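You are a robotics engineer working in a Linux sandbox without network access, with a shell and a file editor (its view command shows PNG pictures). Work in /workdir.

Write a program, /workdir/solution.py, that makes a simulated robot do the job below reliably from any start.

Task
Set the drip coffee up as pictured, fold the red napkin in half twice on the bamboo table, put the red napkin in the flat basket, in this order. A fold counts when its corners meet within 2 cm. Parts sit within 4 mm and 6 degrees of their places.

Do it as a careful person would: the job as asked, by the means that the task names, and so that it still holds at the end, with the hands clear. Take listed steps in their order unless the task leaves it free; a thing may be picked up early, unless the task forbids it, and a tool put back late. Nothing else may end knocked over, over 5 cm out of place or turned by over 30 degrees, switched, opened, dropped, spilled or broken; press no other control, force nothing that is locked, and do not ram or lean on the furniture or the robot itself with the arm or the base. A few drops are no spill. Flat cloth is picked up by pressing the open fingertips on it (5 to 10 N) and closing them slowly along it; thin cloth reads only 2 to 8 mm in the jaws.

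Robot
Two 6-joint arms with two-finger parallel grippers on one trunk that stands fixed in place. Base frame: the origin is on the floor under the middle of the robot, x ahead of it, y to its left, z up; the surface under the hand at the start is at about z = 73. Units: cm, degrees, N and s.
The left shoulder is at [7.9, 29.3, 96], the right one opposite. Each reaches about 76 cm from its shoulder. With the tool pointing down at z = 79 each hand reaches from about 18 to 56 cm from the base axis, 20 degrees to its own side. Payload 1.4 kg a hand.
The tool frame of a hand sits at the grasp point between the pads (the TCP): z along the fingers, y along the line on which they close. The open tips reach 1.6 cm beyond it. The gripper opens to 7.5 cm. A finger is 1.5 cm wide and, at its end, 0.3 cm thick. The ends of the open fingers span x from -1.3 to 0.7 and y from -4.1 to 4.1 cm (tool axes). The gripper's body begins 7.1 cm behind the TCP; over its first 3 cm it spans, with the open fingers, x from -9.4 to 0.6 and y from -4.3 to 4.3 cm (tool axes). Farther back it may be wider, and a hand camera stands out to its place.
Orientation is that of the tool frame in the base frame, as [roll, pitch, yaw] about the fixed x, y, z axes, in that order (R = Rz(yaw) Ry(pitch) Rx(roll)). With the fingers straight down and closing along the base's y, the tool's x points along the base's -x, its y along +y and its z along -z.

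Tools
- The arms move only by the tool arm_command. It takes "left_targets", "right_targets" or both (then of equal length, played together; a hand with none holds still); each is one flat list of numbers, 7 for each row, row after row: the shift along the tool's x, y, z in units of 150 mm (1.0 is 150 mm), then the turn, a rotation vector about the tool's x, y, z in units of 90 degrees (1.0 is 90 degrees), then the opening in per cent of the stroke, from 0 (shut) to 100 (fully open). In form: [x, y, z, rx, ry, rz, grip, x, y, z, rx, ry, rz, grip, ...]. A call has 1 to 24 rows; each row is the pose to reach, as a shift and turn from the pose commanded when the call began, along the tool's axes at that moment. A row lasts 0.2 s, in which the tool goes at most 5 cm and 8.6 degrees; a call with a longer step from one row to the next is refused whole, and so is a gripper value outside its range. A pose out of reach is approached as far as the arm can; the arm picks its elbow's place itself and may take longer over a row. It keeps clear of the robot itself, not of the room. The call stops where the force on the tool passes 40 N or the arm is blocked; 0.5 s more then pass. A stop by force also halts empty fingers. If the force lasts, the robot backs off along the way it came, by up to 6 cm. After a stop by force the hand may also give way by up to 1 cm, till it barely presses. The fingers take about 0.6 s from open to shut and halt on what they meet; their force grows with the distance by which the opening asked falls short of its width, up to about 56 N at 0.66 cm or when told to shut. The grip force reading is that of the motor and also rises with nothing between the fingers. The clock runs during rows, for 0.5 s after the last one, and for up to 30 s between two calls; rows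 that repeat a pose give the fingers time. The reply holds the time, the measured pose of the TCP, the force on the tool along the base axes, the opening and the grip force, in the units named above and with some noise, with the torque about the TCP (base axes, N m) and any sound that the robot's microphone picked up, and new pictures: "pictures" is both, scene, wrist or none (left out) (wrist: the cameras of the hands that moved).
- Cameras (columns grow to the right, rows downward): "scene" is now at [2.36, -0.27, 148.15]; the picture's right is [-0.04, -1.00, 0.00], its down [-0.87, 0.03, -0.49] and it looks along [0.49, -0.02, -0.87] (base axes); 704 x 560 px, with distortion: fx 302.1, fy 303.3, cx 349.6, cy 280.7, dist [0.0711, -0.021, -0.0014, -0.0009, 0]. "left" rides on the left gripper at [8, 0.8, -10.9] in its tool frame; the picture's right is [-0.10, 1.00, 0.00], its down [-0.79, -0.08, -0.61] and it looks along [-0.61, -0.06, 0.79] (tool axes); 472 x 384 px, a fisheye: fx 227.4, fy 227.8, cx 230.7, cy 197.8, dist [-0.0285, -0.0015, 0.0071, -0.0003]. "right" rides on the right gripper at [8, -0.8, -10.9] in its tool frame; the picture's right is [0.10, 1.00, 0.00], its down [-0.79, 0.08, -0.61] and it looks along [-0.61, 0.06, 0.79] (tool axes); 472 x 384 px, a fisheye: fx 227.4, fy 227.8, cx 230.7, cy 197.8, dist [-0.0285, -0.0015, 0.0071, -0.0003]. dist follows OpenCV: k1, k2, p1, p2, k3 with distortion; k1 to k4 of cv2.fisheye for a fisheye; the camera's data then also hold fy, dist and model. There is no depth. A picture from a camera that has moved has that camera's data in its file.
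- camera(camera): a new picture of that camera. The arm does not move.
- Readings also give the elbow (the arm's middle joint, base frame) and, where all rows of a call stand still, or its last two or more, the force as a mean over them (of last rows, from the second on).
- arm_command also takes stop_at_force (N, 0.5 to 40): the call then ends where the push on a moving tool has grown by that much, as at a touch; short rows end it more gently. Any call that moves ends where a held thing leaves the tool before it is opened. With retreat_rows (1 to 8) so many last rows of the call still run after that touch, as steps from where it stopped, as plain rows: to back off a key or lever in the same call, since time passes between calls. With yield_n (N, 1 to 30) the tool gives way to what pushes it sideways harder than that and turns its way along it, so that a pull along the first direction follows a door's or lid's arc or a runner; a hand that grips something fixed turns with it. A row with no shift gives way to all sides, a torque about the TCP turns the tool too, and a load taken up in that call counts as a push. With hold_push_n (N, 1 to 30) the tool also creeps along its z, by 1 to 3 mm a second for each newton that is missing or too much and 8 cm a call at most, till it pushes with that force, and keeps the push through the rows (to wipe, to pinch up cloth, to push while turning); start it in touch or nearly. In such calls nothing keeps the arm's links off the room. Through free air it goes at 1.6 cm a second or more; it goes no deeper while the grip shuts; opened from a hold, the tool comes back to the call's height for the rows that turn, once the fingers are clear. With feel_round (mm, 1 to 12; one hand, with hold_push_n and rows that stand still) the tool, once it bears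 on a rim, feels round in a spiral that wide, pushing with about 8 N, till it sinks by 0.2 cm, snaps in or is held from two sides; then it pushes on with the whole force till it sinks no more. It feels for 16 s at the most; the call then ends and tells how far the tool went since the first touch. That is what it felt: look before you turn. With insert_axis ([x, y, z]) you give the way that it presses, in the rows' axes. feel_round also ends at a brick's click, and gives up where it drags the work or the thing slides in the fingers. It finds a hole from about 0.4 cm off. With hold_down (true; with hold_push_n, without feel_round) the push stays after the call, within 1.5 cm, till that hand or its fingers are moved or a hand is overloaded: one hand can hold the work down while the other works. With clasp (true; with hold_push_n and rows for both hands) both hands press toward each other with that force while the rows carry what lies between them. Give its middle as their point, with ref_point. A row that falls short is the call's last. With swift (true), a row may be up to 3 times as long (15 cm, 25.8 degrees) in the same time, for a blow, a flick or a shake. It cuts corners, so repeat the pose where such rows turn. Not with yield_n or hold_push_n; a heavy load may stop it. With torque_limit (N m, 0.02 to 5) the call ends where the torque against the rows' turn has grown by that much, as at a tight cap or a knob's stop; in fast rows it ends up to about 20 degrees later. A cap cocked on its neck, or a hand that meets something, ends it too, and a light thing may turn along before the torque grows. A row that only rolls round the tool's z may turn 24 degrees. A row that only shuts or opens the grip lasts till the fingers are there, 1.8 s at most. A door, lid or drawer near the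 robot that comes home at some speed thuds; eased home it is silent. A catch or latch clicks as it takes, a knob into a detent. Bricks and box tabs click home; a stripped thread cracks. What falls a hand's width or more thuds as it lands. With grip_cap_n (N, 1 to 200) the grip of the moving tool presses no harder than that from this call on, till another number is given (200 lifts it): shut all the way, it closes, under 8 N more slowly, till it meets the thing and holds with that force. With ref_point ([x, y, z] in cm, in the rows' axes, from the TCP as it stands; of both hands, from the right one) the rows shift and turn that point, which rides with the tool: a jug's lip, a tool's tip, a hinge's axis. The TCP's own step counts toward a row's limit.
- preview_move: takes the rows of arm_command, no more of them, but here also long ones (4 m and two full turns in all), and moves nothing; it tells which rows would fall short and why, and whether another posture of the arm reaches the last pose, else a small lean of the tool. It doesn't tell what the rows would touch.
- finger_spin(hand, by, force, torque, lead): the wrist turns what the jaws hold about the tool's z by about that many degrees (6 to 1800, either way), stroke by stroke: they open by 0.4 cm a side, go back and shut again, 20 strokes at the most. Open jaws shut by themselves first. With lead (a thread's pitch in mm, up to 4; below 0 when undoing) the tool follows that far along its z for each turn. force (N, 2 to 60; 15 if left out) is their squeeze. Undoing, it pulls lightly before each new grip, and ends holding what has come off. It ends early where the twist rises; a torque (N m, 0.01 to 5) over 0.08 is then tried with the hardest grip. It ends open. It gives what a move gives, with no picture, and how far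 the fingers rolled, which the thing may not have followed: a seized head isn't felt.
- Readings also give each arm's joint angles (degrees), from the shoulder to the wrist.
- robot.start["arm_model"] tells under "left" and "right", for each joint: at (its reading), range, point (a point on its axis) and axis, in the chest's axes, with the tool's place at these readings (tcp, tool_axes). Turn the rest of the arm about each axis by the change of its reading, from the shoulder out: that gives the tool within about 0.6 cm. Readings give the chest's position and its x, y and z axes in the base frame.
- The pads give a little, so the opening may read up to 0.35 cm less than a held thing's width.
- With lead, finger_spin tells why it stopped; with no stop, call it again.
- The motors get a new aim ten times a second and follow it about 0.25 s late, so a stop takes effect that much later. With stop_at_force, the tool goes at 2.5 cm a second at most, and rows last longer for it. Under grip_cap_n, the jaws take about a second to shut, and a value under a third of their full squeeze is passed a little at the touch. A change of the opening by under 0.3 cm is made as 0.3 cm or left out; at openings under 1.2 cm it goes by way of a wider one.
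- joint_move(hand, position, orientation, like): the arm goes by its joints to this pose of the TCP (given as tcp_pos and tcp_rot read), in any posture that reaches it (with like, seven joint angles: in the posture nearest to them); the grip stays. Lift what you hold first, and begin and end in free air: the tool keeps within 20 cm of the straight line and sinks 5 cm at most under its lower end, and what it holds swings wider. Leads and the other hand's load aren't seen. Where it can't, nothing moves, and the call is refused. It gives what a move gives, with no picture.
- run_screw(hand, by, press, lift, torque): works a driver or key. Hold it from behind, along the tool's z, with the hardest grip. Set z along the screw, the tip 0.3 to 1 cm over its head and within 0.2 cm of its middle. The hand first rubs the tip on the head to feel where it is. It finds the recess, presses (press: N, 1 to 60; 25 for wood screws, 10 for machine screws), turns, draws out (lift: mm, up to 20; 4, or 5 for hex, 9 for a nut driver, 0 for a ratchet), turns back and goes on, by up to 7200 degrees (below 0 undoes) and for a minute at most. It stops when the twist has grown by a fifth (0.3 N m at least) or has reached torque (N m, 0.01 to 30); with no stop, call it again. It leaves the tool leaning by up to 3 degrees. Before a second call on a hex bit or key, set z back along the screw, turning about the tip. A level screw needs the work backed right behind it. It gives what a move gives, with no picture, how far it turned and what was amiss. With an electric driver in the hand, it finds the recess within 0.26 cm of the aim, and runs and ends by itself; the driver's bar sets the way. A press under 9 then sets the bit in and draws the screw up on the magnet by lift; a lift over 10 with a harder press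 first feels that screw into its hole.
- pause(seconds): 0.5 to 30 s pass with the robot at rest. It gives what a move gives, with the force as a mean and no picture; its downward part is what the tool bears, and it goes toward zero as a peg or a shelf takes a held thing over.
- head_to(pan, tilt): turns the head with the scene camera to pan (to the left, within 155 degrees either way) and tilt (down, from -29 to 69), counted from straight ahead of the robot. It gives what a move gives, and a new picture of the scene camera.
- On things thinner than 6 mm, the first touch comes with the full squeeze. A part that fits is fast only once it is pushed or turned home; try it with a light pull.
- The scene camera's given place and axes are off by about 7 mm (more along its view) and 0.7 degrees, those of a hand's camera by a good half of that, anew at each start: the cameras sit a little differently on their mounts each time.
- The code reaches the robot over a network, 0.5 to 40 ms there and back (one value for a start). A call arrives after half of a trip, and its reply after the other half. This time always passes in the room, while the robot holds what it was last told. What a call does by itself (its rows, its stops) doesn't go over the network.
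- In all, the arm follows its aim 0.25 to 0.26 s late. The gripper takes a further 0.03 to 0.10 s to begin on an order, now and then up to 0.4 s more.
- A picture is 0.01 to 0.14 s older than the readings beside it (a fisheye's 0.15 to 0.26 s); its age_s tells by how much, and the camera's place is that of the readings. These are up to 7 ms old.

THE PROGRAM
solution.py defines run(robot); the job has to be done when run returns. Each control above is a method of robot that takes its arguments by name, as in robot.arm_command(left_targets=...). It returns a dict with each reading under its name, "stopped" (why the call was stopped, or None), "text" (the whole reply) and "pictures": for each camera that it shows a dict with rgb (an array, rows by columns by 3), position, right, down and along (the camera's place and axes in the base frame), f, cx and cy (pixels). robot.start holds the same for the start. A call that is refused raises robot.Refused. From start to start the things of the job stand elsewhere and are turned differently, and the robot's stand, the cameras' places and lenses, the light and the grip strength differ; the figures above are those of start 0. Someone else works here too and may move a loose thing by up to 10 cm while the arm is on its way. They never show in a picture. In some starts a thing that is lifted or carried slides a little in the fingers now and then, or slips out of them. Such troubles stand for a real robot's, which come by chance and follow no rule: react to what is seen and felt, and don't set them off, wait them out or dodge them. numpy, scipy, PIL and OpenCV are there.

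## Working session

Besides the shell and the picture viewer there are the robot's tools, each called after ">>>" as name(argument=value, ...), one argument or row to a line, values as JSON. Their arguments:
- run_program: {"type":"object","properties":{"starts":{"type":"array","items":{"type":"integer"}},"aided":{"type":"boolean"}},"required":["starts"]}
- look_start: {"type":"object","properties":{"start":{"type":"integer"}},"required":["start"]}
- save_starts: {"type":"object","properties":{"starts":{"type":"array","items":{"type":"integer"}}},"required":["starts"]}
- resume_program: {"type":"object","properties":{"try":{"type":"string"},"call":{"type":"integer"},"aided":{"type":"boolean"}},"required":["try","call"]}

Start 0 reads:
clock: 0.0
left_tcp_pos: [35.97, 16.42, 94.67]
left_tcp_rot: [179.9, 0.2, -180.0]
left_force: [-0.7, -0.9, 0.5]
left_moment: [0.01, 0.02, -0.01]
left_finger_gap: 7.52
left_finger_force: 0.1
left_joint angles: [21.7, 21.6, 0.0, 86.2, 72.0, 90.2, 21.6]
left_elbow: [16.89, 25.69, 120.51]
right_tcp_pos: [30.2, -14.31, 96.67]
right_tcp_rot: [179.7, 0.0, 179.9]
right_force: [-0.5, -0.6, -0.7]
right_moment: [0.0, -0.03, 0.01]
right_finger_gap: 7.52
right_finger_force: 0.0
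right_joint angles: [28.6, 11.7, 0.0, 94.7, 73.5, 89.7, 28.7]
right_elbow: [12.41, -26.5, 121.9]
chest position: [0.0, -0.02, 95.99]
chest axes: [[1.0, 0.0, 0.0], [0.0, 1.0, 0.0], [0.0, 0.0, 1.0]]
head pan, tilt: [-2.2, 60.8]
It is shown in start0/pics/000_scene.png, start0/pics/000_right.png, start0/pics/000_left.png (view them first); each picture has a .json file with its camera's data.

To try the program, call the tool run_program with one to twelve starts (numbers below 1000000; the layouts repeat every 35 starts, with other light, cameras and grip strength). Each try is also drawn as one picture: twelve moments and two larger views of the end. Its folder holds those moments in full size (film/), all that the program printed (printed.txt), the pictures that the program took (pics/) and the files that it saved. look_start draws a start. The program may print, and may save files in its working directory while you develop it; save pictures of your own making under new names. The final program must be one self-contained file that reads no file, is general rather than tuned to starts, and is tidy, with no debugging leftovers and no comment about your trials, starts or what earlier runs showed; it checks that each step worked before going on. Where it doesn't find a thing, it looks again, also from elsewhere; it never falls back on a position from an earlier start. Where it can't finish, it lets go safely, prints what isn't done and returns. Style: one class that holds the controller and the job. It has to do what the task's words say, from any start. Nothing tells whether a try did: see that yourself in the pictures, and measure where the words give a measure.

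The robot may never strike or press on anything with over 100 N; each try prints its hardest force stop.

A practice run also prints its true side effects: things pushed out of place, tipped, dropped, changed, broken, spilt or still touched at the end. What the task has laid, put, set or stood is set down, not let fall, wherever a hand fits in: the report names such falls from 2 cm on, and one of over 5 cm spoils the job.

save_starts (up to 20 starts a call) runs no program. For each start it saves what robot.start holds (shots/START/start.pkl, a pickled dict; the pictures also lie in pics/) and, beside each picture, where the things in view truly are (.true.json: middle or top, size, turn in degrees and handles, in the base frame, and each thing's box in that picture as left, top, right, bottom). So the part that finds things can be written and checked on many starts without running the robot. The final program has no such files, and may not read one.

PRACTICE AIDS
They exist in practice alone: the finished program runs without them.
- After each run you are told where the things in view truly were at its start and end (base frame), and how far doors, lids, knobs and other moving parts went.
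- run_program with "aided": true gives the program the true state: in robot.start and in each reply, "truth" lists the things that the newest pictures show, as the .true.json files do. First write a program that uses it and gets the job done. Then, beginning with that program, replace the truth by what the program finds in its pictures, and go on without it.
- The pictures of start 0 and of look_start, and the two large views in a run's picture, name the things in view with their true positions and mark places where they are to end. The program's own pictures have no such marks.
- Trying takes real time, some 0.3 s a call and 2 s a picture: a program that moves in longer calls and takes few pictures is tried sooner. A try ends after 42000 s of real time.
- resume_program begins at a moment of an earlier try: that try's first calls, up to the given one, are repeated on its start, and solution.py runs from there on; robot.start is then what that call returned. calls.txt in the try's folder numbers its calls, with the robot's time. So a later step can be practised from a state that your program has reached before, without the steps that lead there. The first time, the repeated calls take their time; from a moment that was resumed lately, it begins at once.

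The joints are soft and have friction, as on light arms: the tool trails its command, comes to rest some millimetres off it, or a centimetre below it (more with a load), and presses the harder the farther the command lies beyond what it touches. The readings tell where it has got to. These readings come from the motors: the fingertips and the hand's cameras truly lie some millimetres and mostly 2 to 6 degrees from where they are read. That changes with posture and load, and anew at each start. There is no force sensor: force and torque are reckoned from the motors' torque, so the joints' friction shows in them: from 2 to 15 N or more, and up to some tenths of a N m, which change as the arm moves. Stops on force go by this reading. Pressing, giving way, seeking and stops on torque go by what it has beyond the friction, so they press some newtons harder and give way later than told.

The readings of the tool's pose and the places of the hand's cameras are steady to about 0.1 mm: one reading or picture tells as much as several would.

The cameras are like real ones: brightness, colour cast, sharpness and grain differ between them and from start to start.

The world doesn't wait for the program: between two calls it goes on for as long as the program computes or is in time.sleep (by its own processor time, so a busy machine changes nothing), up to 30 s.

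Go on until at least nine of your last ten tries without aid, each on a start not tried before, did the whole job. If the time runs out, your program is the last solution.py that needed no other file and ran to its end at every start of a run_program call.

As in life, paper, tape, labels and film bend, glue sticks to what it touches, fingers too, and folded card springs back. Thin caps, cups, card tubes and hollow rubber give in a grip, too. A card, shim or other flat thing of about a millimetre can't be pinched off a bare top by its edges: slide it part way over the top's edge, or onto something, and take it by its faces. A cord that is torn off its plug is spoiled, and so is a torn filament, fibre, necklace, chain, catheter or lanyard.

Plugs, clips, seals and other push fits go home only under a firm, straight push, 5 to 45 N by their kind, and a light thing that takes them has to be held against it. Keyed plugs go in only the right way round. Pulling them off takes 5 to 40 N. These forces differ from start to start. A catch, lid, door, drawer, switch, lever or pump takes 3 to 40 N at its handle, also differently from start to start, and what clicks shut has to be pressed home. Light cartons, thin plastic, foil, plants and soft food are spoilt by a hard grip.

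```bash
cd /workdir; ls -laR . | head -50; cat start0/pics/*.json; nproc; free -g; python3 -c "import cv2, scipy, numpy; print(cv2.__version__, scipy.__version__, numpy.__version__)"
```

```text
.:
total 16
drwxr-xr-x  4 agent agent 4096 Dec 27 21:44 .
drwxr-xr-x 22 root  root  4096 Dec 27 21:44 ..
drwxr-xr-x  2 agent agent 4096 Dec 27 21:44 pics
drwxr-xr-x  3 agent agent 4096 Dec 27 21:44 start0

./pics:
total 8
drwxr-xr-x 2 agent agent 4096 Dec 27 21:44 .
drwxr-xr-x 4 agent agent 4096 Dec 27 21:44 ..

./start0:
total 12
drwxr-xr-x 3 agent agent 4096 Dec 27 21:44 .
drwxr-xr-x 4 agent agent 4096 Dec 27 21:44 ..
drwxr-xr-x 2 agent agent 4096 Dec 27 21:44 pics

./start0/pics:
total 1096
drwxr-xr-x 2 agent agent   4096 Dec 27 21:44 .
drwxr-xr-x 3 agent agent   4096 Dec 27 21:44 ..
-rw-r--r-- 1 agent agent    273 Jan  1  1970 000_left.json
-rw-r--r-- 1 agent agent 279089 Jan  1  1970 000_left.png
-rw-r--r-- 1 agent agent    274 Jan  1  1970 000_right.json
-rw-r--r-- 1 agent agent 277327 Jan  1  1970 000_right.png
-rw-r--r-- 1 agent agent    274 Jan  1  1970 000_scene.json
-rw-r--r-- 1 agent agent 540260 Jan  1  1970 000_scene.png
{"position": [28.0, 17.21, 105.69], "right": [0.0968, 0.9953, 0.0024], "down": [0.784, -0.0777, 0.6159], "along": [0.6132, -0.0577, -0.7878], "f": 227.4, "cx": 230.7, "cy": 197.8, "fy": 227.8, "dist": [-0.0285, -0.0015, 0.0071, -0.0003], "model": "fisheye", "age_s": 0.228}{"position": [22.24, -15.1, 107.61], "right": [-0.0963, 0.9953, 0.0055], "down": [0.7858, 0.0727, 0.6142], "along": [0.6109, 0.0635, -0.7891], "f": 227.4, "cx": 230.7, "cy": 197.8, "fy": 227.8, "dist": [-0.0285, -0.0015, 0.0071, -0.0003], "model": "fisheye", "age_s": 0.158}{"position": [2.36, -0.27, 148.15], "right": [-0.0384, -0.9993, 0.0], "down": [-0.8722, 0.0335, -0.488], "along":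 [0.4876, -0.0187, -0.8729], "f": 302.1, "cx": 349.6, "cy": 280.7, "fy": 303.3, "dist": [0.0711, -0.021, -0.0014, -0.0009, 0], "model": "radial", "age_s": 0.131}2
               total        used        free      shared  buff/cache   available
Mem:               3           0           3           0           0           3
Swap:              0           0           0
4.12.0 1.16.1 2.3.5
```

View /workdir/start0/pics/000_scene.png

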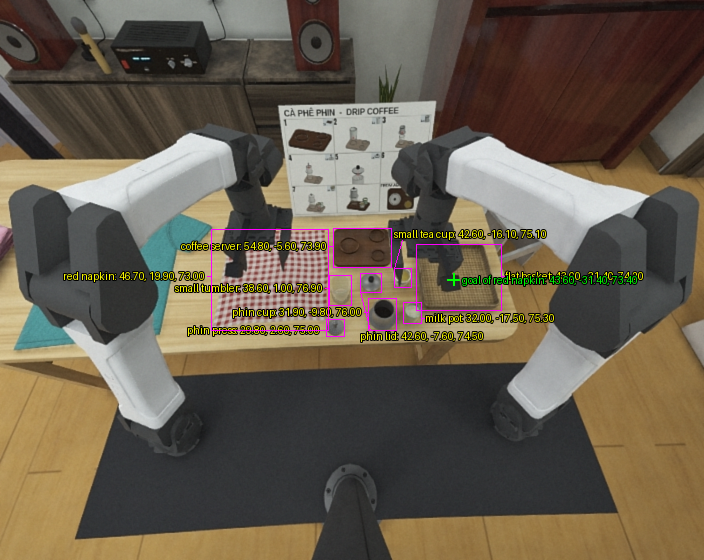

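View /workdir/start0/pics/000_right.png

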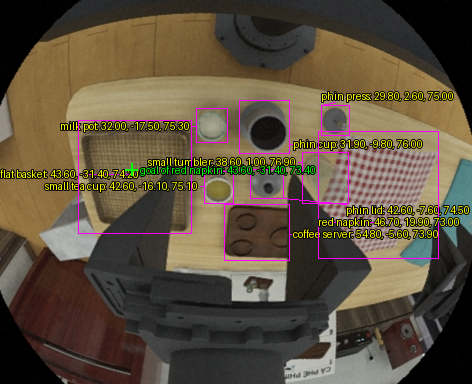

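View /workdir/start0/pics/000_left.png

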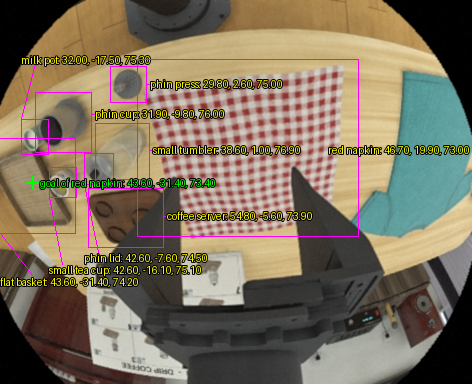

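>>> save_starts(
  starts=[0,1,2,3,4,5,6,7,8,9,10,11,12,13,14,15,16,17,18,19],
)

```text
shots/0: start.pkl, pics/000_scene.true.json, pics/000_right.true.json, pics/000_left.true.json
shots/1: start.pkl, pics/000_scene.true.json, pics/000_right.true.json, pics/000_left.true.json
shots/2: start.pkl, pics/000_scene.true.json, pics/000_right.true.json, pics/000_left.true.json
shots/3: start.pkl, pics/000_scene.true.json, pics/000_right.true.json, pics/000_left.true.json
shots/4: start.pkl, pics/000_scene.true.json, pics/000_right.true.json, pics/000_left.true.json
shots/5: start.pkl, pics/000_scene.true.json, pics/000_right.true.json, pics/000_left.true.json
shots/6: start.pkl, pics/000_scene.true.json, pics/000_right.true.json, pics/000_left.true.json
shots/7: start.pkl, pics/000_scene.true.json, pics/000_right.true.json, pics/000_left.true.json
shots/8: start.pkl, pics/000_scene.true.json, pics/000_right.true.json, pics/000_left.true.json
shots/9: start.pkl, pics/000_scene.true.json, pics/000_right.true.json, pics/000_left.true.json
shots/10: start.pkl, pics/000_scene.true.json, pics/000_right.true.json, pics/000_left.true.json
shots/11: start.pkl, pics/000_scene.true.json, pics/000_right.true.json, pics/000_left.true.json
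shots/12: start.pkl, pics/000_scene.true.json, pics/000_right.true.json, pics/000_left.true.json
shots/13: start.pkl, pics/000_scene.true.json, pics/000_right.true.json, pics/000_left.true.json
shots/14: start.pkl, pics/000_scene.true.json, pics/000_right.true.json, pics/000_left.true.json
shots/15: start.pkl, pics/000_scene.true.json, pics/000_right.true.json, pics/000_left.true.json
shots/16: start.pkl, pics/000_scene.true.json, pics/000_right.true.json, pics/000_left.true.json
shots/17: start.pkl, pics/000_scene.true.json, pics/000_right.true.json, pics/000_left.true.json
shots/18: start.pkl, pics/000_scene.true.json, pics/000_right.true.json, pics/000_left.true.json
shots/19: start.pkl, pics/000_scene.true.json, pics/000_right.true.json, pics/000_left.true.json
```

```bash
cd /workdir; ls -R shots | head -40; ls pics | head; cat shots/0/*.true.json shots/0/pics/*.true.json 2>/dev/null | head -150
```

```text
shots:
0
1
10
11
12
13
14
15
16
17
18
19
2
3
4
5
6
7
8
9

shots/0:
pics
start.pkl

shots/0/pics:
000_left.json
000_left.png
000_left.true.json
000_right.json
000_right.png
000_right.true.json
000_scene.json
000_scene.png
000_scene.true.json

shots/1:
pics
start.pkl
{"time_s": 0.0, "things": [{"name": "coffee server", "centre": [54.8, -5.6, 73.9], "size": [17.0, 13.6, 1.9], "yaw": -92.0, "tilt": 0, "foot_top_z": [73.0, 74.9], "box": [88, 188, 163, 247]}, {"name": "small tumbler", "centre": [38.6, 1.0, 76.9], "size": [5.6, 5.6, 7.8], "yaw": -78.0, "tilt": 0, "foot_top_z": [73.0, 80.8], "box": [95, 123, 149, 179]}, {"name": "phin cup", "centre": [31.9, -9.8, 76.0], "size": [7.3, 7.3, 6.1], "yaw": -90.0, "tilt": 0, "foot_top_z": [73.0, 79.1], "box": [35, 92, 91, 152]}, {"name": "phin press", "centre": [29.8, 2.6, 75.0], "size": [4.6, 4.5, 4.0], "yaw": -76.0, "tilt":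 0, "foot_top_z": [73.0, 77.0], "box": [110, 66, 146, 102]}, {"name": "phin lid", "centre": [42.6, -7.6, 74.5], "size": [5.8, 5.7, 3.1], "yaw": -97.0, "tilt": 0, "foot_top_z": [73.0, 76.1], "box": [84, 153, 113, 184]}, {"name": "milk pot", "centre": [32.0, -17.5, 75.3], "size": [4.2, 4.1, 4.6], "yaw": -90.0, "tilt": 0, "foot_top_z": [73.0, 77.6], "box": [21, 119, 48, 154]}, {"name": "small tea cup", "centre": [42.6, -16.1, 75.1], "size": [4.7, 4.6, 4.2], "yaw": -94.0, "tilt": 0, "foot_top_z": [73.0, 77.2], "box": [49, 167, 76, 197]}, {"name": "red napkin", "centre": [46.7, 19.9, 73.0], "corners": [[30.3, 34.8, 73.1], [31.8, 4.6, 73.1], [62.1, 5.6, 73.1], [60.6, 35.8, 73.1]], "top_z": 73.2, "own_corners": [[30.3, 34.8, 73.1], [31.8, 4.6, 73.1], [62.1, 5.6, 73.1], [60.6, 35.8, 73.1]], "lies_open": 1.0, "box": [137, 59, 358, 236]}, {"name": "bamboo table", "top": [60.0, 36.5, 73.0], "size": [161.0, 69.0], "yaw": -90.0}, {"name": "guest basket", "top": [43.6, -31.4, 73.4], "size": [19.2, 19.2], "yaw": -91.0}, {"name": "flat basket", "centre": [43.6, -31.4, 74.2], "size": [20.0, 20.0, 2.4], "yaw": -91.0, "tilt": 0, "foot_top_z": [73.0, 75.4], "box": [-9, 138, 75, 233]}]}{"time_s": 0.0, "things": [{"name": "coffee server", "centre": [54.8, -5.6, 73.9], "size": [17.0, 13.6, 1.9], "yaw": -92.0, "tilt": 0, "foot_top_z": [73.0, 74.9], "box": [224, 204, 289, 260]}, {"name": "small tumbler", "centre": [38.6, 1.0, 76.9], "size": [5.6, 5.6, 7.8], "yaw": -78.0, "tilt": 0, "foot_top_z": [73.0, 80.8], "box": [302, 152, 348, 203]}, {"name": "phin cup", "centre": [31.9, -9.8, 76.0], "size": [7.3, 7.3, 6.1], "yaw": -90.0, "tilt": 0, "foot_top_z": [73.0, 79.1], "box": [239, 100, 289, 153]}, {"name": "phin press", "centre": [29.8, 2.6, 75.0], "size": [4.6, 4.5, 4.0], "yaw": -76.0, "tilt": 0,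 "foot_top_z": [73.0, 77.0], "box": [321, 105, 349, 135]}, {"name": "phin lid", "centre": [42.6, -7.6, 74.5], "size": [5.8, 5.7, 3.1], "yaw": -97.0, "tilt": 0, "foot_top_z": [73.0, 76.1], "box": [250, 169, 283, 198]}, {"name": "milk pot", "centre": [32.0, -17.5, 75.3], "size": [4.2, 4.1, 4.6], "yaw": -90.0, "tilt": 0, "foot_top_z": [73.0, 77.6], "box": [196, 108, 227, 142]}, {"name": "small tea cup", "centre": [42.6, -16.1, 75.1], "size": [4.7, 4.6, 4.2], "yaw": -94.0, "tilt": 0, "foot_top_z": [73.0, 77.2], "box": [204, 171, 233, 203]}, {"name": "red napkin", "centre": [46.7, 19.9, 73.0], "corners": [[30.3, 34.8, 73.1], [31.8, 4.6, 73.1], [62.1, 5.6, 73.1], [60.6, 35.8, 73.1]], "top_z": 73.2, "own_corners": [[30.3, 34.8, 73.1], [31.8, 4.6, 73.1], [62.1, 5.6, 73.1], [60.6, 35.8, 73.1]], "lies_open": 1.0, "box": [318, 131, 438, 258]}, {"name": "bamboo table", "top": [60.0, 36.5, 73.0], "size": [161.0, 69.0], "yaw": -90.0}, {"name": "guest basket", "top": [43.6, -31.4, 73.4], "size": [19.2, 19.2], "yaw": -91.0}, {"name": "flat basket", "centre": [43.6, -31.4, 74.2], "size": [20.0, 20.0, 2.4], "yaw": -91.0, "tilt": 0, "foot_top_z": [73.0, 75.4], "box": [78, 120, 191, 233]}]}{"time_s": 0.0, "things": [{"name": "coffee server", "centre": [54.8, -5.6, 73.9], "size": [17.0, 13.6, 1.9], "yaw": -92.0, "tilt": 0, "foot_top_z": [73.0, 74.9], "box": [333, 228, 391, 267]}, {"name": "small tumbler", "centre": [38.6, 1.0, 76.9], "size": [5.6, 5.6, 7.8], "yaw": -78.0, "tilt": 0, "foot_top_z": [73.0, 80.8], "box": [329, 275, 351, 305]}, {"name": "phin cup", "centre": [31.9, -9.8, 76.0], "size": [7.3, 7.3, 6.1], "yaw": -90.0, "tilt": 0, "foot_top_z": [73.0, 79.1], "box": [368, 298, 396, 330]}, {"name": "phin press", "centre": [29.8, 2.6, 75.0], "size": [4.6, 4.5, 4.0], "yaw": -76.0, "tilt":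 0, "foot_top_z": [73.0, 77.0], "box": [326, 319, 344, 336]}, {"name": "phin lid", "centre": [42.6, -7.6, 74.5], "size": [5.8, 5.7, 3.1], "yaw": -97.0, "tilt": 0, "foot_top_z": [73.0, 76.1], "box": [360, 273, 381, 292]}, {"name": "milk pot", "centre": [32.0, -17.5, 75.3], "size": [4.2, 4.1, 4.6], "yaw": -90.0, "tilt": 0, "foot_top_z": [73.0, 77.6], "box": [403, 302, 421, 323]}, {"name": "small tea cup", "centre": [42.6, -16.1, 75.1], "size": [4.7, 4.6, 4.2], "yaw": -94.0, "tilt": 0, "foot_top_z": [73.0, 77.2], "box": [394, 268, 411, 287]}, {"name": "red napkin", "centre": [46.7, 19.9, 73.0], "corners": [[30.3, 34.8, 73.1], [31.8, 4.6, 73.1], [62.1, 5.6, 73.1], [60.6, 35.8, 73.1]], "top_z": 73.2, "own_corners": [[30.3, 34.8, 73.1], [31.8, 4.6, 73.1], [62.1, 5.6, 73.1], [60.6, 35.8, 73.1]], "lies_open": 1.0, "box": [211, 229, 328, 330]}, {"name": "bamboo table", "top": [60.0, 36.5, 73.0], "size": [161.0, 69.0], "yaw": -90.0}, {"name": "guest basket", "top": [43.6, -31.4, 73.4], "size": [19.2, 19.2], "yaw": -91.0}, {"name": "flat basket", "centre": [43.6, -31.4, 74.2], "size": [20.0, 20.0, 2.4], "yaw": -91.0, "tilt": 0, "foot_top_z": [73.0, 75.4], "box": [416, 244, 501, 310]}]}
```

>>> save_starts(
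  starts=[20,21,22,23,24,25,26,27,28,29,30,31,32,33,34],
)

```text
shots/20: start.pkl, pics/000_scene.true.json, pics/000_right.true.json, pics/000_left.true.json
shots/21: start.pkl, pics/000_scene.true.json, pics/000_right.true.json, pics/000_left.true.json
shots/22: start.pkl, pics/000_scene.true.json, pics/000_right.true.json, pics/000_left.true.json
shots/23: start.pkl, pics/000_scene.true.json, pics/000_right.true.json, pics/000_left.true.json
shots/24: start.pkl, pics/000_scene.true.json, pics/000_right.true.json, pics/000_left.true.json
shots/25: start.pkl, pics/000_scene.true.json, pics/000_right.true.json, pics/000_left.true.json
shots/26: start.pkl, pics/000_scene.true.json, pics/000_right.true.json, pics/000_left.true.json
shots/27: start.pkl, pics/000_scene.true.json, pics/000_right.true.json, pics/000_left.true.json
shots/28: start.pkl, pics/000_scene.true.json, pics/000_right.true.json, pics/000_left.true.json
shots/29: start.pkl, pics/000_scene.true.json, pics/000_right.true.json, pics/000_left.true.json
shots/30: start.pkl, pics/000_scene.true.json, pics/000_right.true.json, pics/000_left.true.json
shots/31: start.pkl, pics/000_scene.true.json, pics/000_right.true.json, pics/000_left.true.json
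shots/32: start.pkl, pics/000_scene.true.json, pics/000_right.true.json, pics/000_left.true.json
shots/33: start.pkl, pics/000_scene.true.json, pics/000_right.true.json, pics/000_left.true.json
shots/34: start.pkl, pics/000_scene.true.json, pics/000_right.true.json, pics/000_left.true.json
```

```bash
cd /workdir; mkdir -p tmp; python3 -c "
import pickle, cv2, numpy as np
s=pickle.load(open('shots/0/start.pkl','rb'))
for k,v in s.items():
    if k=='pictures':
        for c,p in v.items(): print(c,{a:(b if a!='rgb' else b.shape) for a,b in p.items()})
    else: print(k,':',v)
im=cv2.imread('shots/0/pics/000_scene.png')
cv2.imwrite('tmp/a.png',cv2.resize(im[90:350,200:520],None,fx=4,fy=4,interpolation=cv2.INTER_CUBIC))
"
```

```text
stopped : None
text : clock: 0.0
left_tcp_pos: [35.97, 16.42, 94.67]
left_tcp_rot: [179.9, 0.2, -180.0]
left_force: [-0.7, -0.9, 0.5]
left_moment: [0.01, 0.02, -0.01]
left_finger_gap: 7.52
left_finger_force: 0.1
left_joint angles: [21.7, 21.6, 0.0, 86.2, 72.0, 90.2, 21.6]
left_elbow: [16.89, 25.69, 120.51]
right_tcp_pos: [30.2, -14.31, 96.67]
right_tcp_rot: [179.7, 0.0, 179.9]
right_force: [-0.5, -0.6, -0.7]
right_moment: [0.0, -0.03, 0.01]
right_finger_gap: 7.52
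right_finger_force: 0.0
right_joint angles: [28.6, 11.7, 0.0, 94.7, 73.5, 89.7, 28.7]
right_elbow: [12.41, -26.5, 121.9]
chest position: [0.0, -0.02, 95.99]
chest axes: [[1.0, 0.0, 0.0], [0.0, 1.0, 0.0], [0.0, 0.0, 1.0]]
head pan, tilt: [-2.2, 60.8]
clock : 0.0
left_tcp_pos : [35.97, 16.42, 94.67]
left_tcp_rot : [179.9, 0.2, -180.0]
left_force : [-0.7, -0.9, 0.5]
left_moment : [0.01, 0.02, -0.01]
left_finger_gap : 7.52
left_finger_force : 0.1
left_joint angles : [21.7, 21.6, 0.0, 86.2, 72.0, 90.2, 21.6]
left_elbow : [16.89, 25.69, 120.51]
right_tcp_pos : [30.2, -14.31, 96.67]
right_tcp_rot : [179.7, 0.0, 179.9]
right_force : [-0.5, -0.6, -0.7]
right_moment : [0.0, -0.03, 0.01]
right_finger_gap : 7.52
right_finger_force : 0.0
right_joint angles : [28.6, 11.7, 0.0, 94.7, 73.5, 89.7, 28.7]
right_elbow : [12.41, -26.5, 121.9]
chest position : [0.0, -0.02, 95.99]
chest axes : [[1.0, 0.0, 0.0], [0.0, 1.0, 0.0], [0.0, 0.0, 1.0]]
head pan, tilt : [-2.2, 60.8]
scene {'position': array([  2.36,  -0.27, 148.15]), 'right': array([-0.0384, -0.9993,  0.    ]), 'down': array([-0.8722,  0.0335, -0.488 ]), 'along': array([ 0.4876, -0.0187, -0.8729]), 'f': 302.1, 'cx': 349.6, 'cy': 280.7, 'fy': 303.3, 'dist': array([ 0.0711, -0.021 , -0.0014, -0.0009,  0.    ]), 'model': 'radial', 'age_s': 0.131, 'rgb': (560, 704, 3)}
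right {'position': array([ 22.24, -15.1 , 107.61]), 'right': array([-0.0963,  0.9953,  0.0055]), 'down': array([0.7858, 0.0727, 0.6142]), 'along': array([ 0.6109,  0.0635, -0.7891]), 'f': 227.4, 'cx': 230.7, 'cy': 197.8, 'fy': 227.8, 'dist': array([-0.0285, -0.0015,  0.0071, -0.0003]), 'model': 'fisheye', 'age_s': 0.158, 'rgb': (384, 472, 3)}
left {'position': array([ 28.  ,  17.21, 105.69]), 'right': array([0.0968, 0.9953, 0.0024]), 'down': array([ 0.784 , -0.0777,  0.6159]), 'along': array([ 0.6132, -0.0577, -0.7878]), 'f': 227.4, 'cx': 230.7, 'cy': 197.8, 'fy': 227.8, 'dist': array([-0.0285, -0.0015,  0.0071, -0.0003]), 'model': 'fisheye', 'age_s': 0.228, 'rgb': (384, 472, 3)}
arm_model : {'left': {'at': [21.67, 21.64, 0.0, 86.23, 71.96, 90.2, 21.65], 'range': [[-148.0, 173.0], [-88.0, 118.0], [0.0, 0.0], [2.0, 175.0], [-88.0, 88.0], [2.0, 178.0], [-118.0, 118.0]], 'point': [[6.0, 30.0, -4.09], [7.86, 29.26, 0.0], [7.86, 29.26, 0.0], [16.91, 25.66, 24.54], [40.29, 16.38, 22.73], [43.98, 14.91, 15.34], [40.32, 16.38, 11.8]], 'axis': [[0.0, 0.0, -1.0], [0.3692, 0.9294, 0.0], [0.0, 0.0, 0.0], [0.3692, 0.9294, 0.0], [0.3692, 0.9294, 0.0], [0.9294, -0.3692, 0.003], [-0.0041, -0.0021, 1.0]], 'slides': [False, False, False, False, False, False, False], 'tcp': [35.98, 16.41, -1.32], 'tool_axes': [[-1.0, 0.0003, -0.0041], [0.0003, 1.0, 0.0021], [0.0041, 0.0021, -1.0]]}, 'right': {'at': [28.6, 11.67, 0.0, 94.68, 73.45, 89.72, 28.72], 'range': [[-148.0, 173.0], [-88.0, 118.0], [0.0, 0.0], [2.0, 175.0], [-88.0, 88.0], [2.0, 178.0], [-118.0, 118.0]], 'point': [[6.0, -30.0, -4.09], [7.75, -29.04, 0.0], [7.75, -29.04, 0.0], [12.44, -26.48, 25.85], [34.57, -14.42, 24.72], [38.06, -12.52, 17.33], [34.59, -14.39, 13.79]], 'axis': [[0.0, 0.0, 1.0], [-0.4787, 0.878, 0.0], [0.0, 0.0, 0.0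], [-0.4787, 0.878, 0.0], [-0.4787, 0.878, 0.0], [-0.878, -0.4787, -0.0036], [0.0008, 0.006, -1.0]], 'slides': [False, False, False, False, False, False, False], 'tcp': [30.2, -14.3, 0.68], 'tool_axes': [[-1.0, 0.0021, -0.0008], [0.0021, 1.0, 0.006], [0.0008, 0.006, -1.0]]}}
```

View /workdir/tmp/a.png

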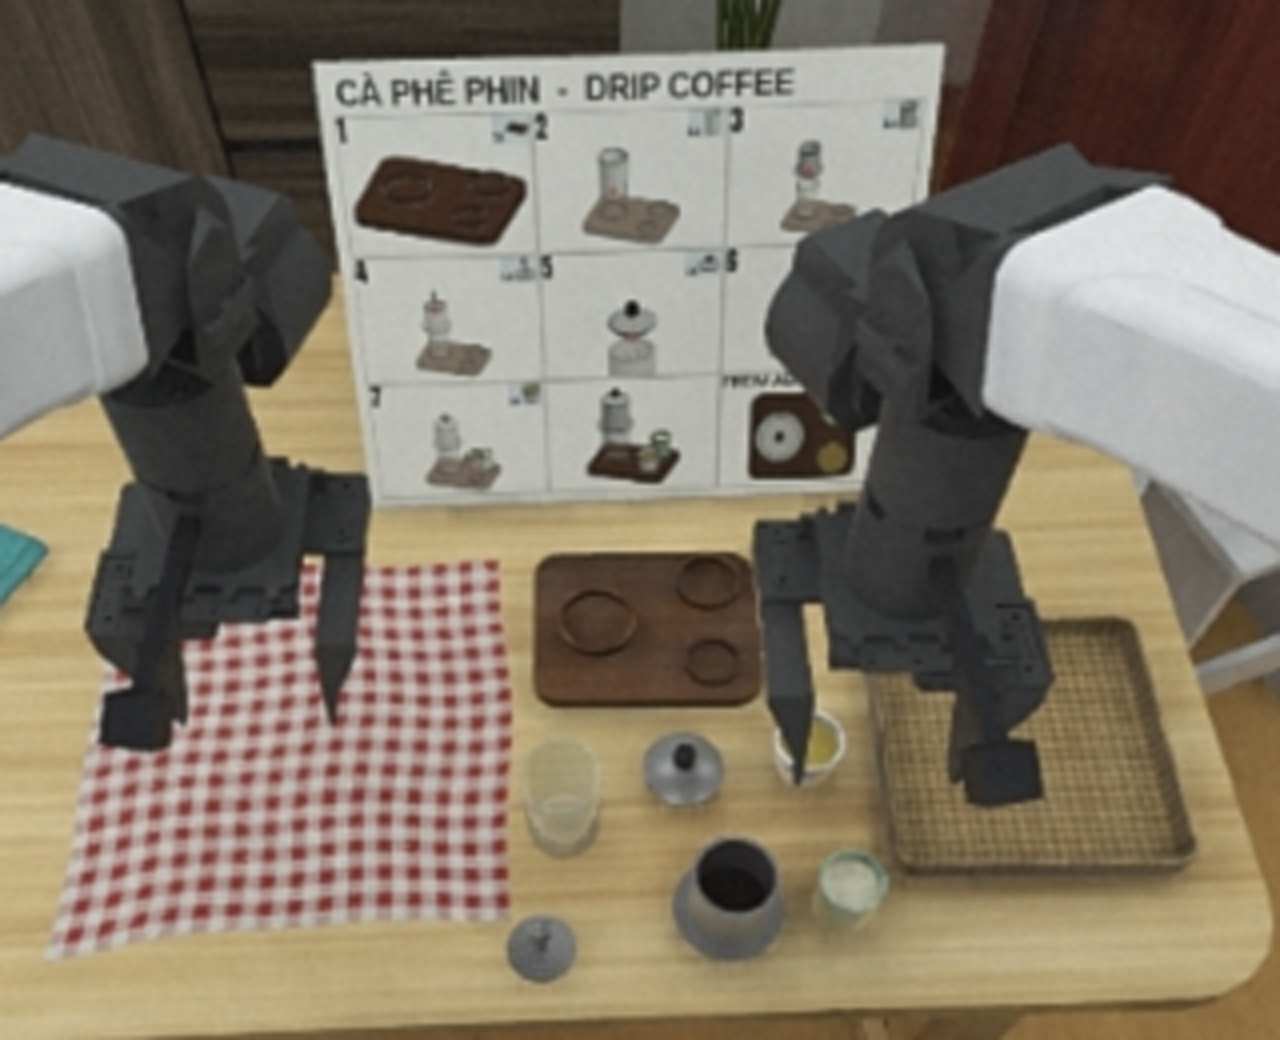

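```bash
cd /workdir; cat > tmp/mont.py <<'E'
import cv2, numpy as np, sys
def mont(ims, cols):
    h,w=ims[0].shape[:2]
    rows=(len(ims)+cols-1)//cols
    M=np.zeros((rows*h,cols*w,3),np.uint8)
    for i,im in enumerate(ims):
        M[i//cols*h:(i//cols+1)*h,i%cols*w:(i%cols+1)*w]=im
    return M
if __name__=='__main__':
  for k in range(3):
    ims=[]
    for s in range(12*k,min(35,12*k+12)):
        im=cv2.imread(f'shots/{s}/pics/000_scene.png')[70:390,130:590].copy()
        cv2.putText(im,str(s),(5,20),0,0.7,(0,255,255),2)
        ims.append(im)
    cv2.imwrite(f'tmp/m{k}.png',mont(ims,4))
E
python3 tmp/mont.py
python3 -c "
import json
for s in range(35):
    T={}
    for c in ['left','right','scene']:
        for t in json.load(open(f'shots/{s}/pics/000_{c}.true.json'))['things']: T[t['name']]=t
    print(s, ' | '.join(f\"{n.split()[-1] if n!='phin cup' else 'phin'} {t.get('centre',t.get('top'))[:2]} {t.get('yaw','')}\" for n,t in T.items() if n!='guest basket'))
"
```

```text
0 server [54.8, -5.6] -92.0 | tumbler [38.6, 1.0] -78.0 | phin [31.9, -9.8] -90.0 | press [29.8, 2.6] -76.0 | lid [42.6, -7.6] -97.0 | pot [32.0, -17.5] -90.0 | cup [42.6, -16.1] -94.0 | napkin [46.7, 19.9]  | table [60.0, 36.5] -90.0 | basket [43.6, -31.4] -91.0
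1 server [61.7, -20.1] -80.0 | tumbler [44.4, -10.0] -99.0 | phin [39.4, -19.6] -87.0 | press [34.0, -7.3] -93.0 | lid [48.2, -19.2] -87.0 | pot [39.4, -28.5] -84.0 | cup [48.8, -27.9] -84.0 | napkin [52.0, 11.3]  | table [65.0, 26.5] -90.0 | basket [48.1, -43.2] -91.0
2 server [61.3, -5.0] -93.0 | tumbler [43.8, 0.7] -10.0 | phin [38.0, -8.7] -90.0 | press [35.6, 1.7] 104.0 | lid [46.1, -8.8] -90.0 | pot [36.4, -16.2] -86.0 | cup [43.9, -16.3] -89.0 | napkin [46.4, 21.7]  | table [65.0, 36.5] -90.0 | basket [45.3, -32.7] -99.0
3 server [61.6, -13.7] -80.0 | tumbler [47.4, -5.9] -63.0 | phin [37.1, -13.2] -85.0 | press [37.7, -2.9] -145.0 | lid [47.8, -14.0] -90.0 | pot [37.3, -22.0] -95.0 | cup [46.6, -21.5] -89.0 | napkin [50.1, 17.5]  | table [65.0, 31.5] -90.0 | basket [53.9, -37.5] -92.0
4 server [67.0, -5.0] -83.0 | tumbler [49.6, 0.9] -119.0 | phin [35.8, -8.9] -84.0 | press [35.9, 2.1] 147.0 | lid [45.2, -8.6] -99.0 | pot [37.9, -18.1] -101.0 | cup [51.5, -17.2] -69.0 | napkin [51.0, 21.7]  | table [65.0, 36.5] -90.0 | basket [45.9, -33.3] -85.0
5 server [70.4, -15.0] -79.0 | tumbler [54.8, -11.6] -92.0 | phin [43.2, -18.0] -87.0 | press [45.3, -9.4] -117.0 | lid [54.1, -19.1] -86.0 | pot [44.5, -27.0] -18.0 | cup [57.6, -26.6] -100.0 | napkin [58.6, 12.3]  | table [70.0, 26.5] -90.0 | basket [53.5, -42.6] -90.0
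6 server [56.1, -22.8] -94.0 | tumbler [38.5, -13.8] -152.0 | phin [31.0, -23.6] -172.0 | press [29.7, -13.2] -174.0 | lid [42.5, -23.5] -86.0 | pot [33.9, -31.6] -95.0 | cup [42.5, -32.3] -91.0 | napkin [45.2, 7.6]  | table [60.0, 21.5] -90.0 | basket [42.6, -47.4] -85.0 | leaflet [75.3, -23.4] -90.0
7 server [51.9, -24.5] -72.0 | tumbler [37.8, -15.2] -92.0 | phin [28.8, -23.8] -84.0 | press [27.2, -12.2] -81.0 | lid [37.8, -23.9] -89.0 | pot [26.5, -32.3] -83.0 | cup [36.4, -32.7] -111.0 | napkin [37.5, 6.6]  | table [55.0, 21.5] -90.0 | basket [35.7, -47.6] -91.0
8 server [50.9, -15.8] -81.0 | tumbler [37.6, -4.3] -104.0 | phin [27.2, -17.8] -86.0 | press [29.3, -6.8] 15.0 | lid [38.2, -12.6] -86.0 | pot [21.5, -28.7] -62.0 | cup [36.0, -21.8] -105.0 | napkin [42.7, 15.6]  | table [55.0, 31.5] -90.0 | basket [37.7, -37.7] -93.0
9 server [64.5, -24.0] -90.0 | tumbler [50.0, -13.8] -97.0 | phin [43.4, -23.8] -170.0 | press [40.1, -12.7] -91.0 | lid [52.5, -22.0] -80.0 | pot [40.1, -34.0] -90.0 | cup [51.0, -32.2] -83.0 | napkin [53.2, 6.3]  | table [70.0, 21.5] -90.0 | basket [54.0, -48.4] -94.0
10 server [65.5, -5.9] -104.0 | tumbler [48.7, 1.6] -78.0 | phin [37.9, -9.3] -79.0 | press [35.5, 0.6] -106.0 | lid [47.7, -9.4] -79.0 | pot [38.7, -17.6] -77.0 | cup [47.5, -17.5] -91.0 | napkin [48.2, 22.8]  | table [65.0, 36.5] -90.0 | basket [45.8, -32.6] -92.0
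11 server [55.7, -7.2] -81.0 | tumbler [39.8, 2.0] -88.0 | phin [32.8, -9.4] -80.0 | press [29.4, -0.6] -110.0 | lid [42.9, -6.5] -86.0 | pot [31.7, -18.1] -116.0 | cup [42.1, -16.9] -23.0 | napkin [42.7, 22.7]  | table [60.0, 36.5] -90.0 | basket [41.9, -32.8] -88.0
12 server [61.4, -17.6] -85.0 | tumbler [43.5, -9.9] 165.0 | phin [38.9, -18.8] 0.0 | press [32.5, -11.2] -7.0 | lid [47.8, -19.0] -90.0 | pot [34.2, -27.9] 20.0 | cup [43.3, -27.2] -78.0 | napkin [48.7, 11.4]  | table [65.0, 26.5] -90.0 | basket [46.0, -42.3] -90.0
13 server [58.0, -4.6] -87.0 | tumbler [45.4, 7.3] -88.0 | phin [35.3, -3.7] -54.0 | press [37.1, 6.1] -14.0 | lid [45.4, -2.5] -7.0 | pot [35.6, -14.9] -109.0 | cup [45.6, -11.2] -87.0 | napkin [50.1, 25.9]  | table [65.0, 41.5] -90.0 | basket [49.9, -29.1] -90.0
14 server [59.5, -14.0] -90.0 | tumbler [47.9, -6.4] 82.0 | phin [37.0, -13.8] -106.0 | press [39.7, -3.8] -106.0 | lid [47.8, -14.0] -90.0 | pot [32.9, -24.3] 123.0 | cup [48.2, -22.9] -89.0 | napkin [51.4, 17.6]  | table [65.0, 31.5] -90.0 | basket [51.1, -37.7] -93.0
15 server [60.5, -4.2] -93.0 | tumbler [46.1, 2.3] -93.0 | phin [39.2, -11.0] -93.0 | press [36.3, 1.3] 102.0 | lid [47.9, -9.7] -95.0 | pot [34.5, -19.6] 103.0 | cup [48.1, -17.6] -88.0 | napkin [48.2, 20.6]  | table [65.0, 36.5] -90.0 | basket [54.9, -32.8] -88.0
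16 server [65.5, -25.1] -95.0 | tumbler [51.8, -15.2] -100.0 | phin [40.6, -23.3] -71.0 | press [42.4, -13.0] -108.0 | lid [52.6, -23.5] -93.0 | pot [42.4, -32.9] -93.0 | cup [50.4, -31.3] -96.0 | napkin [55.5, 7.2]  | table [70.0, 21.5] -90.0 | basket [54.5, -48.0] -83.0
17 server [66.1, -21.6] -89.0 | tumbler [53.3, -10.6] -97.0 | phin [44.3, -19.0] -88.0 | press [45.0, -9.6] -95.0 | lid [53.7, -19.7] -90.0 | pot [41.7, -27.5] -43.0 | cup [49.3, -27.1] -98.0 | napkin [55.1, 10.9]  | table [70.0, 26.5] -90.0 | basket [51.1, -42.9] -86.0
18 server [67.1, -9.7] -75.0 | tumbler [52.4, -0.4] -139.0 | phin [42.0, -9.7] -89.0 | press [40.5, 0.9] -58.0 | lid [51.8, -11.1] -95.0 | pot [39.5, -18.1] 2.0 | cup [53.3, -18.3] -87.0 | napkin [58.6, 22.0]  | table [70.0, 36.5] -90.0 | basket [51.7, -33.4] -88.0
19 server [62.2, -14.0] -91.0 | tumbler [39.5, -4.5] -81.0 | phin [32.7, -13.3] -90.0 | press [32.1, -2.3] -88.0 | lid [41.9, -13.2] -58.0 | pot [31.1, -21.8] 26.0 | cup [41.9, -22.9] -97.0 | napkin [46.3, 16.5]  | table [60.0, 31.5] -90.0 | basket [41.0, -37.3] -90.0
20 server [54.5, -9.0] -90.0 | tumbler [42.9, 0.3] -83.0 | phin [33.0, -8.7] -90.0 | press [33.2, -0.2] -136.0 | lid [43.0, -7.6] -173.0 | pot [29.9, -16.5] 66.0 | cup [41.4, -16.0] -107.0 | napkin [42.8, 20.9]  | table [60.0, 36.5] -90.0 | basket [37.8, -32.6] -91.0
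21 server [59.7, -15.0] -89.0 | tumbler [47.1, -10.2] -113.0 | phin [37.8, -18.5] -93.0 | press [36.2, -9.0] 55.0 | lid [47.8, -19.0] -90.0 | pot [37.2, -26.2] -87.0 | cup [44.1, -26.6] 98.0 | napkin [47.5, 12.2]  | table [65.0, 26.5] -90.0 | basket [47.9, -42.0] -85.0
22 server [64.7, -8.4] -95.0 | tumbler [49.0, -0.7] -92.0 | phin [42.0, -8.9] -92.0 | press [39.4, -0.3] -89.0 | lid [52.8, -9.0] -90.0 | pot [44.6, -17.4] 103.0 | cup [51.6, -16.6] -86.0 | napkin [58.0, 21.3]  | basket [53.6, -33.2] -92.0
23 server [64.5, -23.6] 3.0 | tumbler [50.1, -15.2] -70.0 | phin [39.2, -22.4] -93.0 | press [35.1, -14.2] -88.0 | lid [50.3, -24.1] -83.0 | pot [34.9, -33.9] 174.0 | cup [44.4, -31.7] -102.0 | napkin [48.0, 6.5]  | table [65.0, 21.5] -90.0 | basket [51.0, -47.1] -87.0
24 server [66.7, -19.1] -71.0 | tumbler [49.9, -10.5] -77.0 | phin [42.3, -23.3] -22.0 | press [41.0, -7.0] 117.0 | lid [52.0, -19.9] -87.0 | pot [43.3, -32.1] 171.0 | cup [52.2, -26.9] -88.0 | napkin [56.1, 10.9]  | table [70.0, 26.5] -90.0 | basket [58.1, -43.0] -87.0
25 server [64.9, -10.9] -93.0 | tumbler [46.8, -3.9] -72.0 | phin [41.0, -13.7] -92.0 | press [38.5, -5.6] -14.0 | lid [52.1, -13.8] -84.0 | pot [42.8, -22.0] -106.0 | cup [53.1, -21.4] -86.0 | napkin [57.5, 17.2]  | table [70.0, 31.5] -90.0 | basket [52.3, -37.7] -83.0
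26 server [55.0, -18.4] -89.0 | tumbler [39.3, -9.7] -95.0 | phin [33.0, -18.7] -90.0 | press [30.8, -8.3] -68.0 | lid [42.7, -18.6] -80.0 | pot [28.8, -34.7] 38.0 | cup [34.2, -26.8] -85.0 | napkin [41.1, 11.3]  | table [60.0, 26.5] -90.0 | basket [44.1, -43.2] -88.0
27 server [66.2, -21.4] 91.0 | tumbler [52.4, -9.7] -177.0 | phin [43.0, -18.7] -90.0 | press [42.0, -7.3] 171.0 | lid [53.5, -18.5] -91.0 | pot [40.7, -28.5] -94.0 | cup [49.4, -27.4] 132.0 | napkin [55.1, 10.9]  | table [70.0, 26.5] -90.0 | basket [55.3, -42.5] -88.0
28 server [61.9, -2.4] 81.0 | tumbler [48.8, 5.0] 93.0 | phin [36.3, -4.2] -88.0 | press [34.5, 7.1] 144.0 | lid [45.5, -3.6] -92.0 | pot [36.6, -14.9] -60.0 | cup [44.9, -11.9] -92.0 | napkin [53.8, 27.4]  | table [65.0, 41.5] -90.0 | basket [59.5, -27.6] -82.0
29 server [50.4, -17.5] -91.0 | tumbler [37.0, -8.9] -79.0 | phin [27.6, -19.5] -87.0 | press [24.9, -7.3] 63.0 | lid [38.1, -17.9] -103.0 | pot [26.9, -27.5] -82.0 | cup [34.8, -28.2] -81.0 | napkin [37.6, 13.0]  | table [55.0, 26.5] -90.0 | basket [39.2, -43.3] -89.0 | leaflet [72.6, -16.8] -80.0
30 server [65.9, -15.3] -85.0 | tumbler [50.2, -4.9] -176.0 | phin [41.0, -12.8] -97.0 | press [40.5, -1.4] -90.0 | lid [50.5, -14.4] -92.0 | pot [45.1, -21.3] -81.0 | cup [38.2, -29.8] 106.0 | napkin [55.6, 17.1]  | table [70.0, 31.5] -90.0 | basket [53.0, -37.4] -92.0
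31 server [67.7, -15.9] -89.0 | tumbler [54.5, -9.4] -79.0 | phin [44.1, -17.8] -88.0 | press [45.3, -9.6] -176.0 | lid [55.6, -18.6] -99.0 | pot [44.5, -27.4] -71.0 | cup [55.3, -26.7] 93.0 | napkin [56.9, 11.3]  | table [70.0, 26.5] -90.0 | basket [52.5, -42.2] -92.0
32 server [63.3, -13.0] -94.0 | tumbler [42.5, -2.4] -94.0 | phin [38.2, -13.0] -90.0 | press [34.0, -3.4] -42.0 | lid [47.7, -14.2] -66.0 | pot [37.0, -23.2] -93.0 | cup [44.1, -22.4] -81.0 | napkin [47.1, 17.4]  | table [65.0, 31.5] -90.0 | basket [46.0, -37.3] -90.0
33 server [60.7, -21.8] -89.0 | tumbler [39.8, -8.9] -177.0 | phin [33.0, -22.6] -89.0 | press [30.8, -9.4] -63.0 | lid [47.6, -17.5] -94.0 | pot [26.6, -32.8] 9.0 | cup [42.1, -28.4] -89.0 | napkin [48.6, 12.1]  | table [60.0, 26.5] -90.0 | basket [41.3, -43.1] -85.0
34 server [60.2, -13.4] -90.0 | tumbler [45.1, -4.3] -144.0 | phin [38.0, -13.7] -90.0 | press [36.4, -3.7] -113.0 | lid [47.9, -14.0] 2.0 | pot [32.3, -22.2] 80.0 | cup [49.4, -22.1] -90.0 | napkin [50.1, 15.9]  | table [65.0, 31.5] -90.0 | basket [46.3, -37.5] -94.0
```

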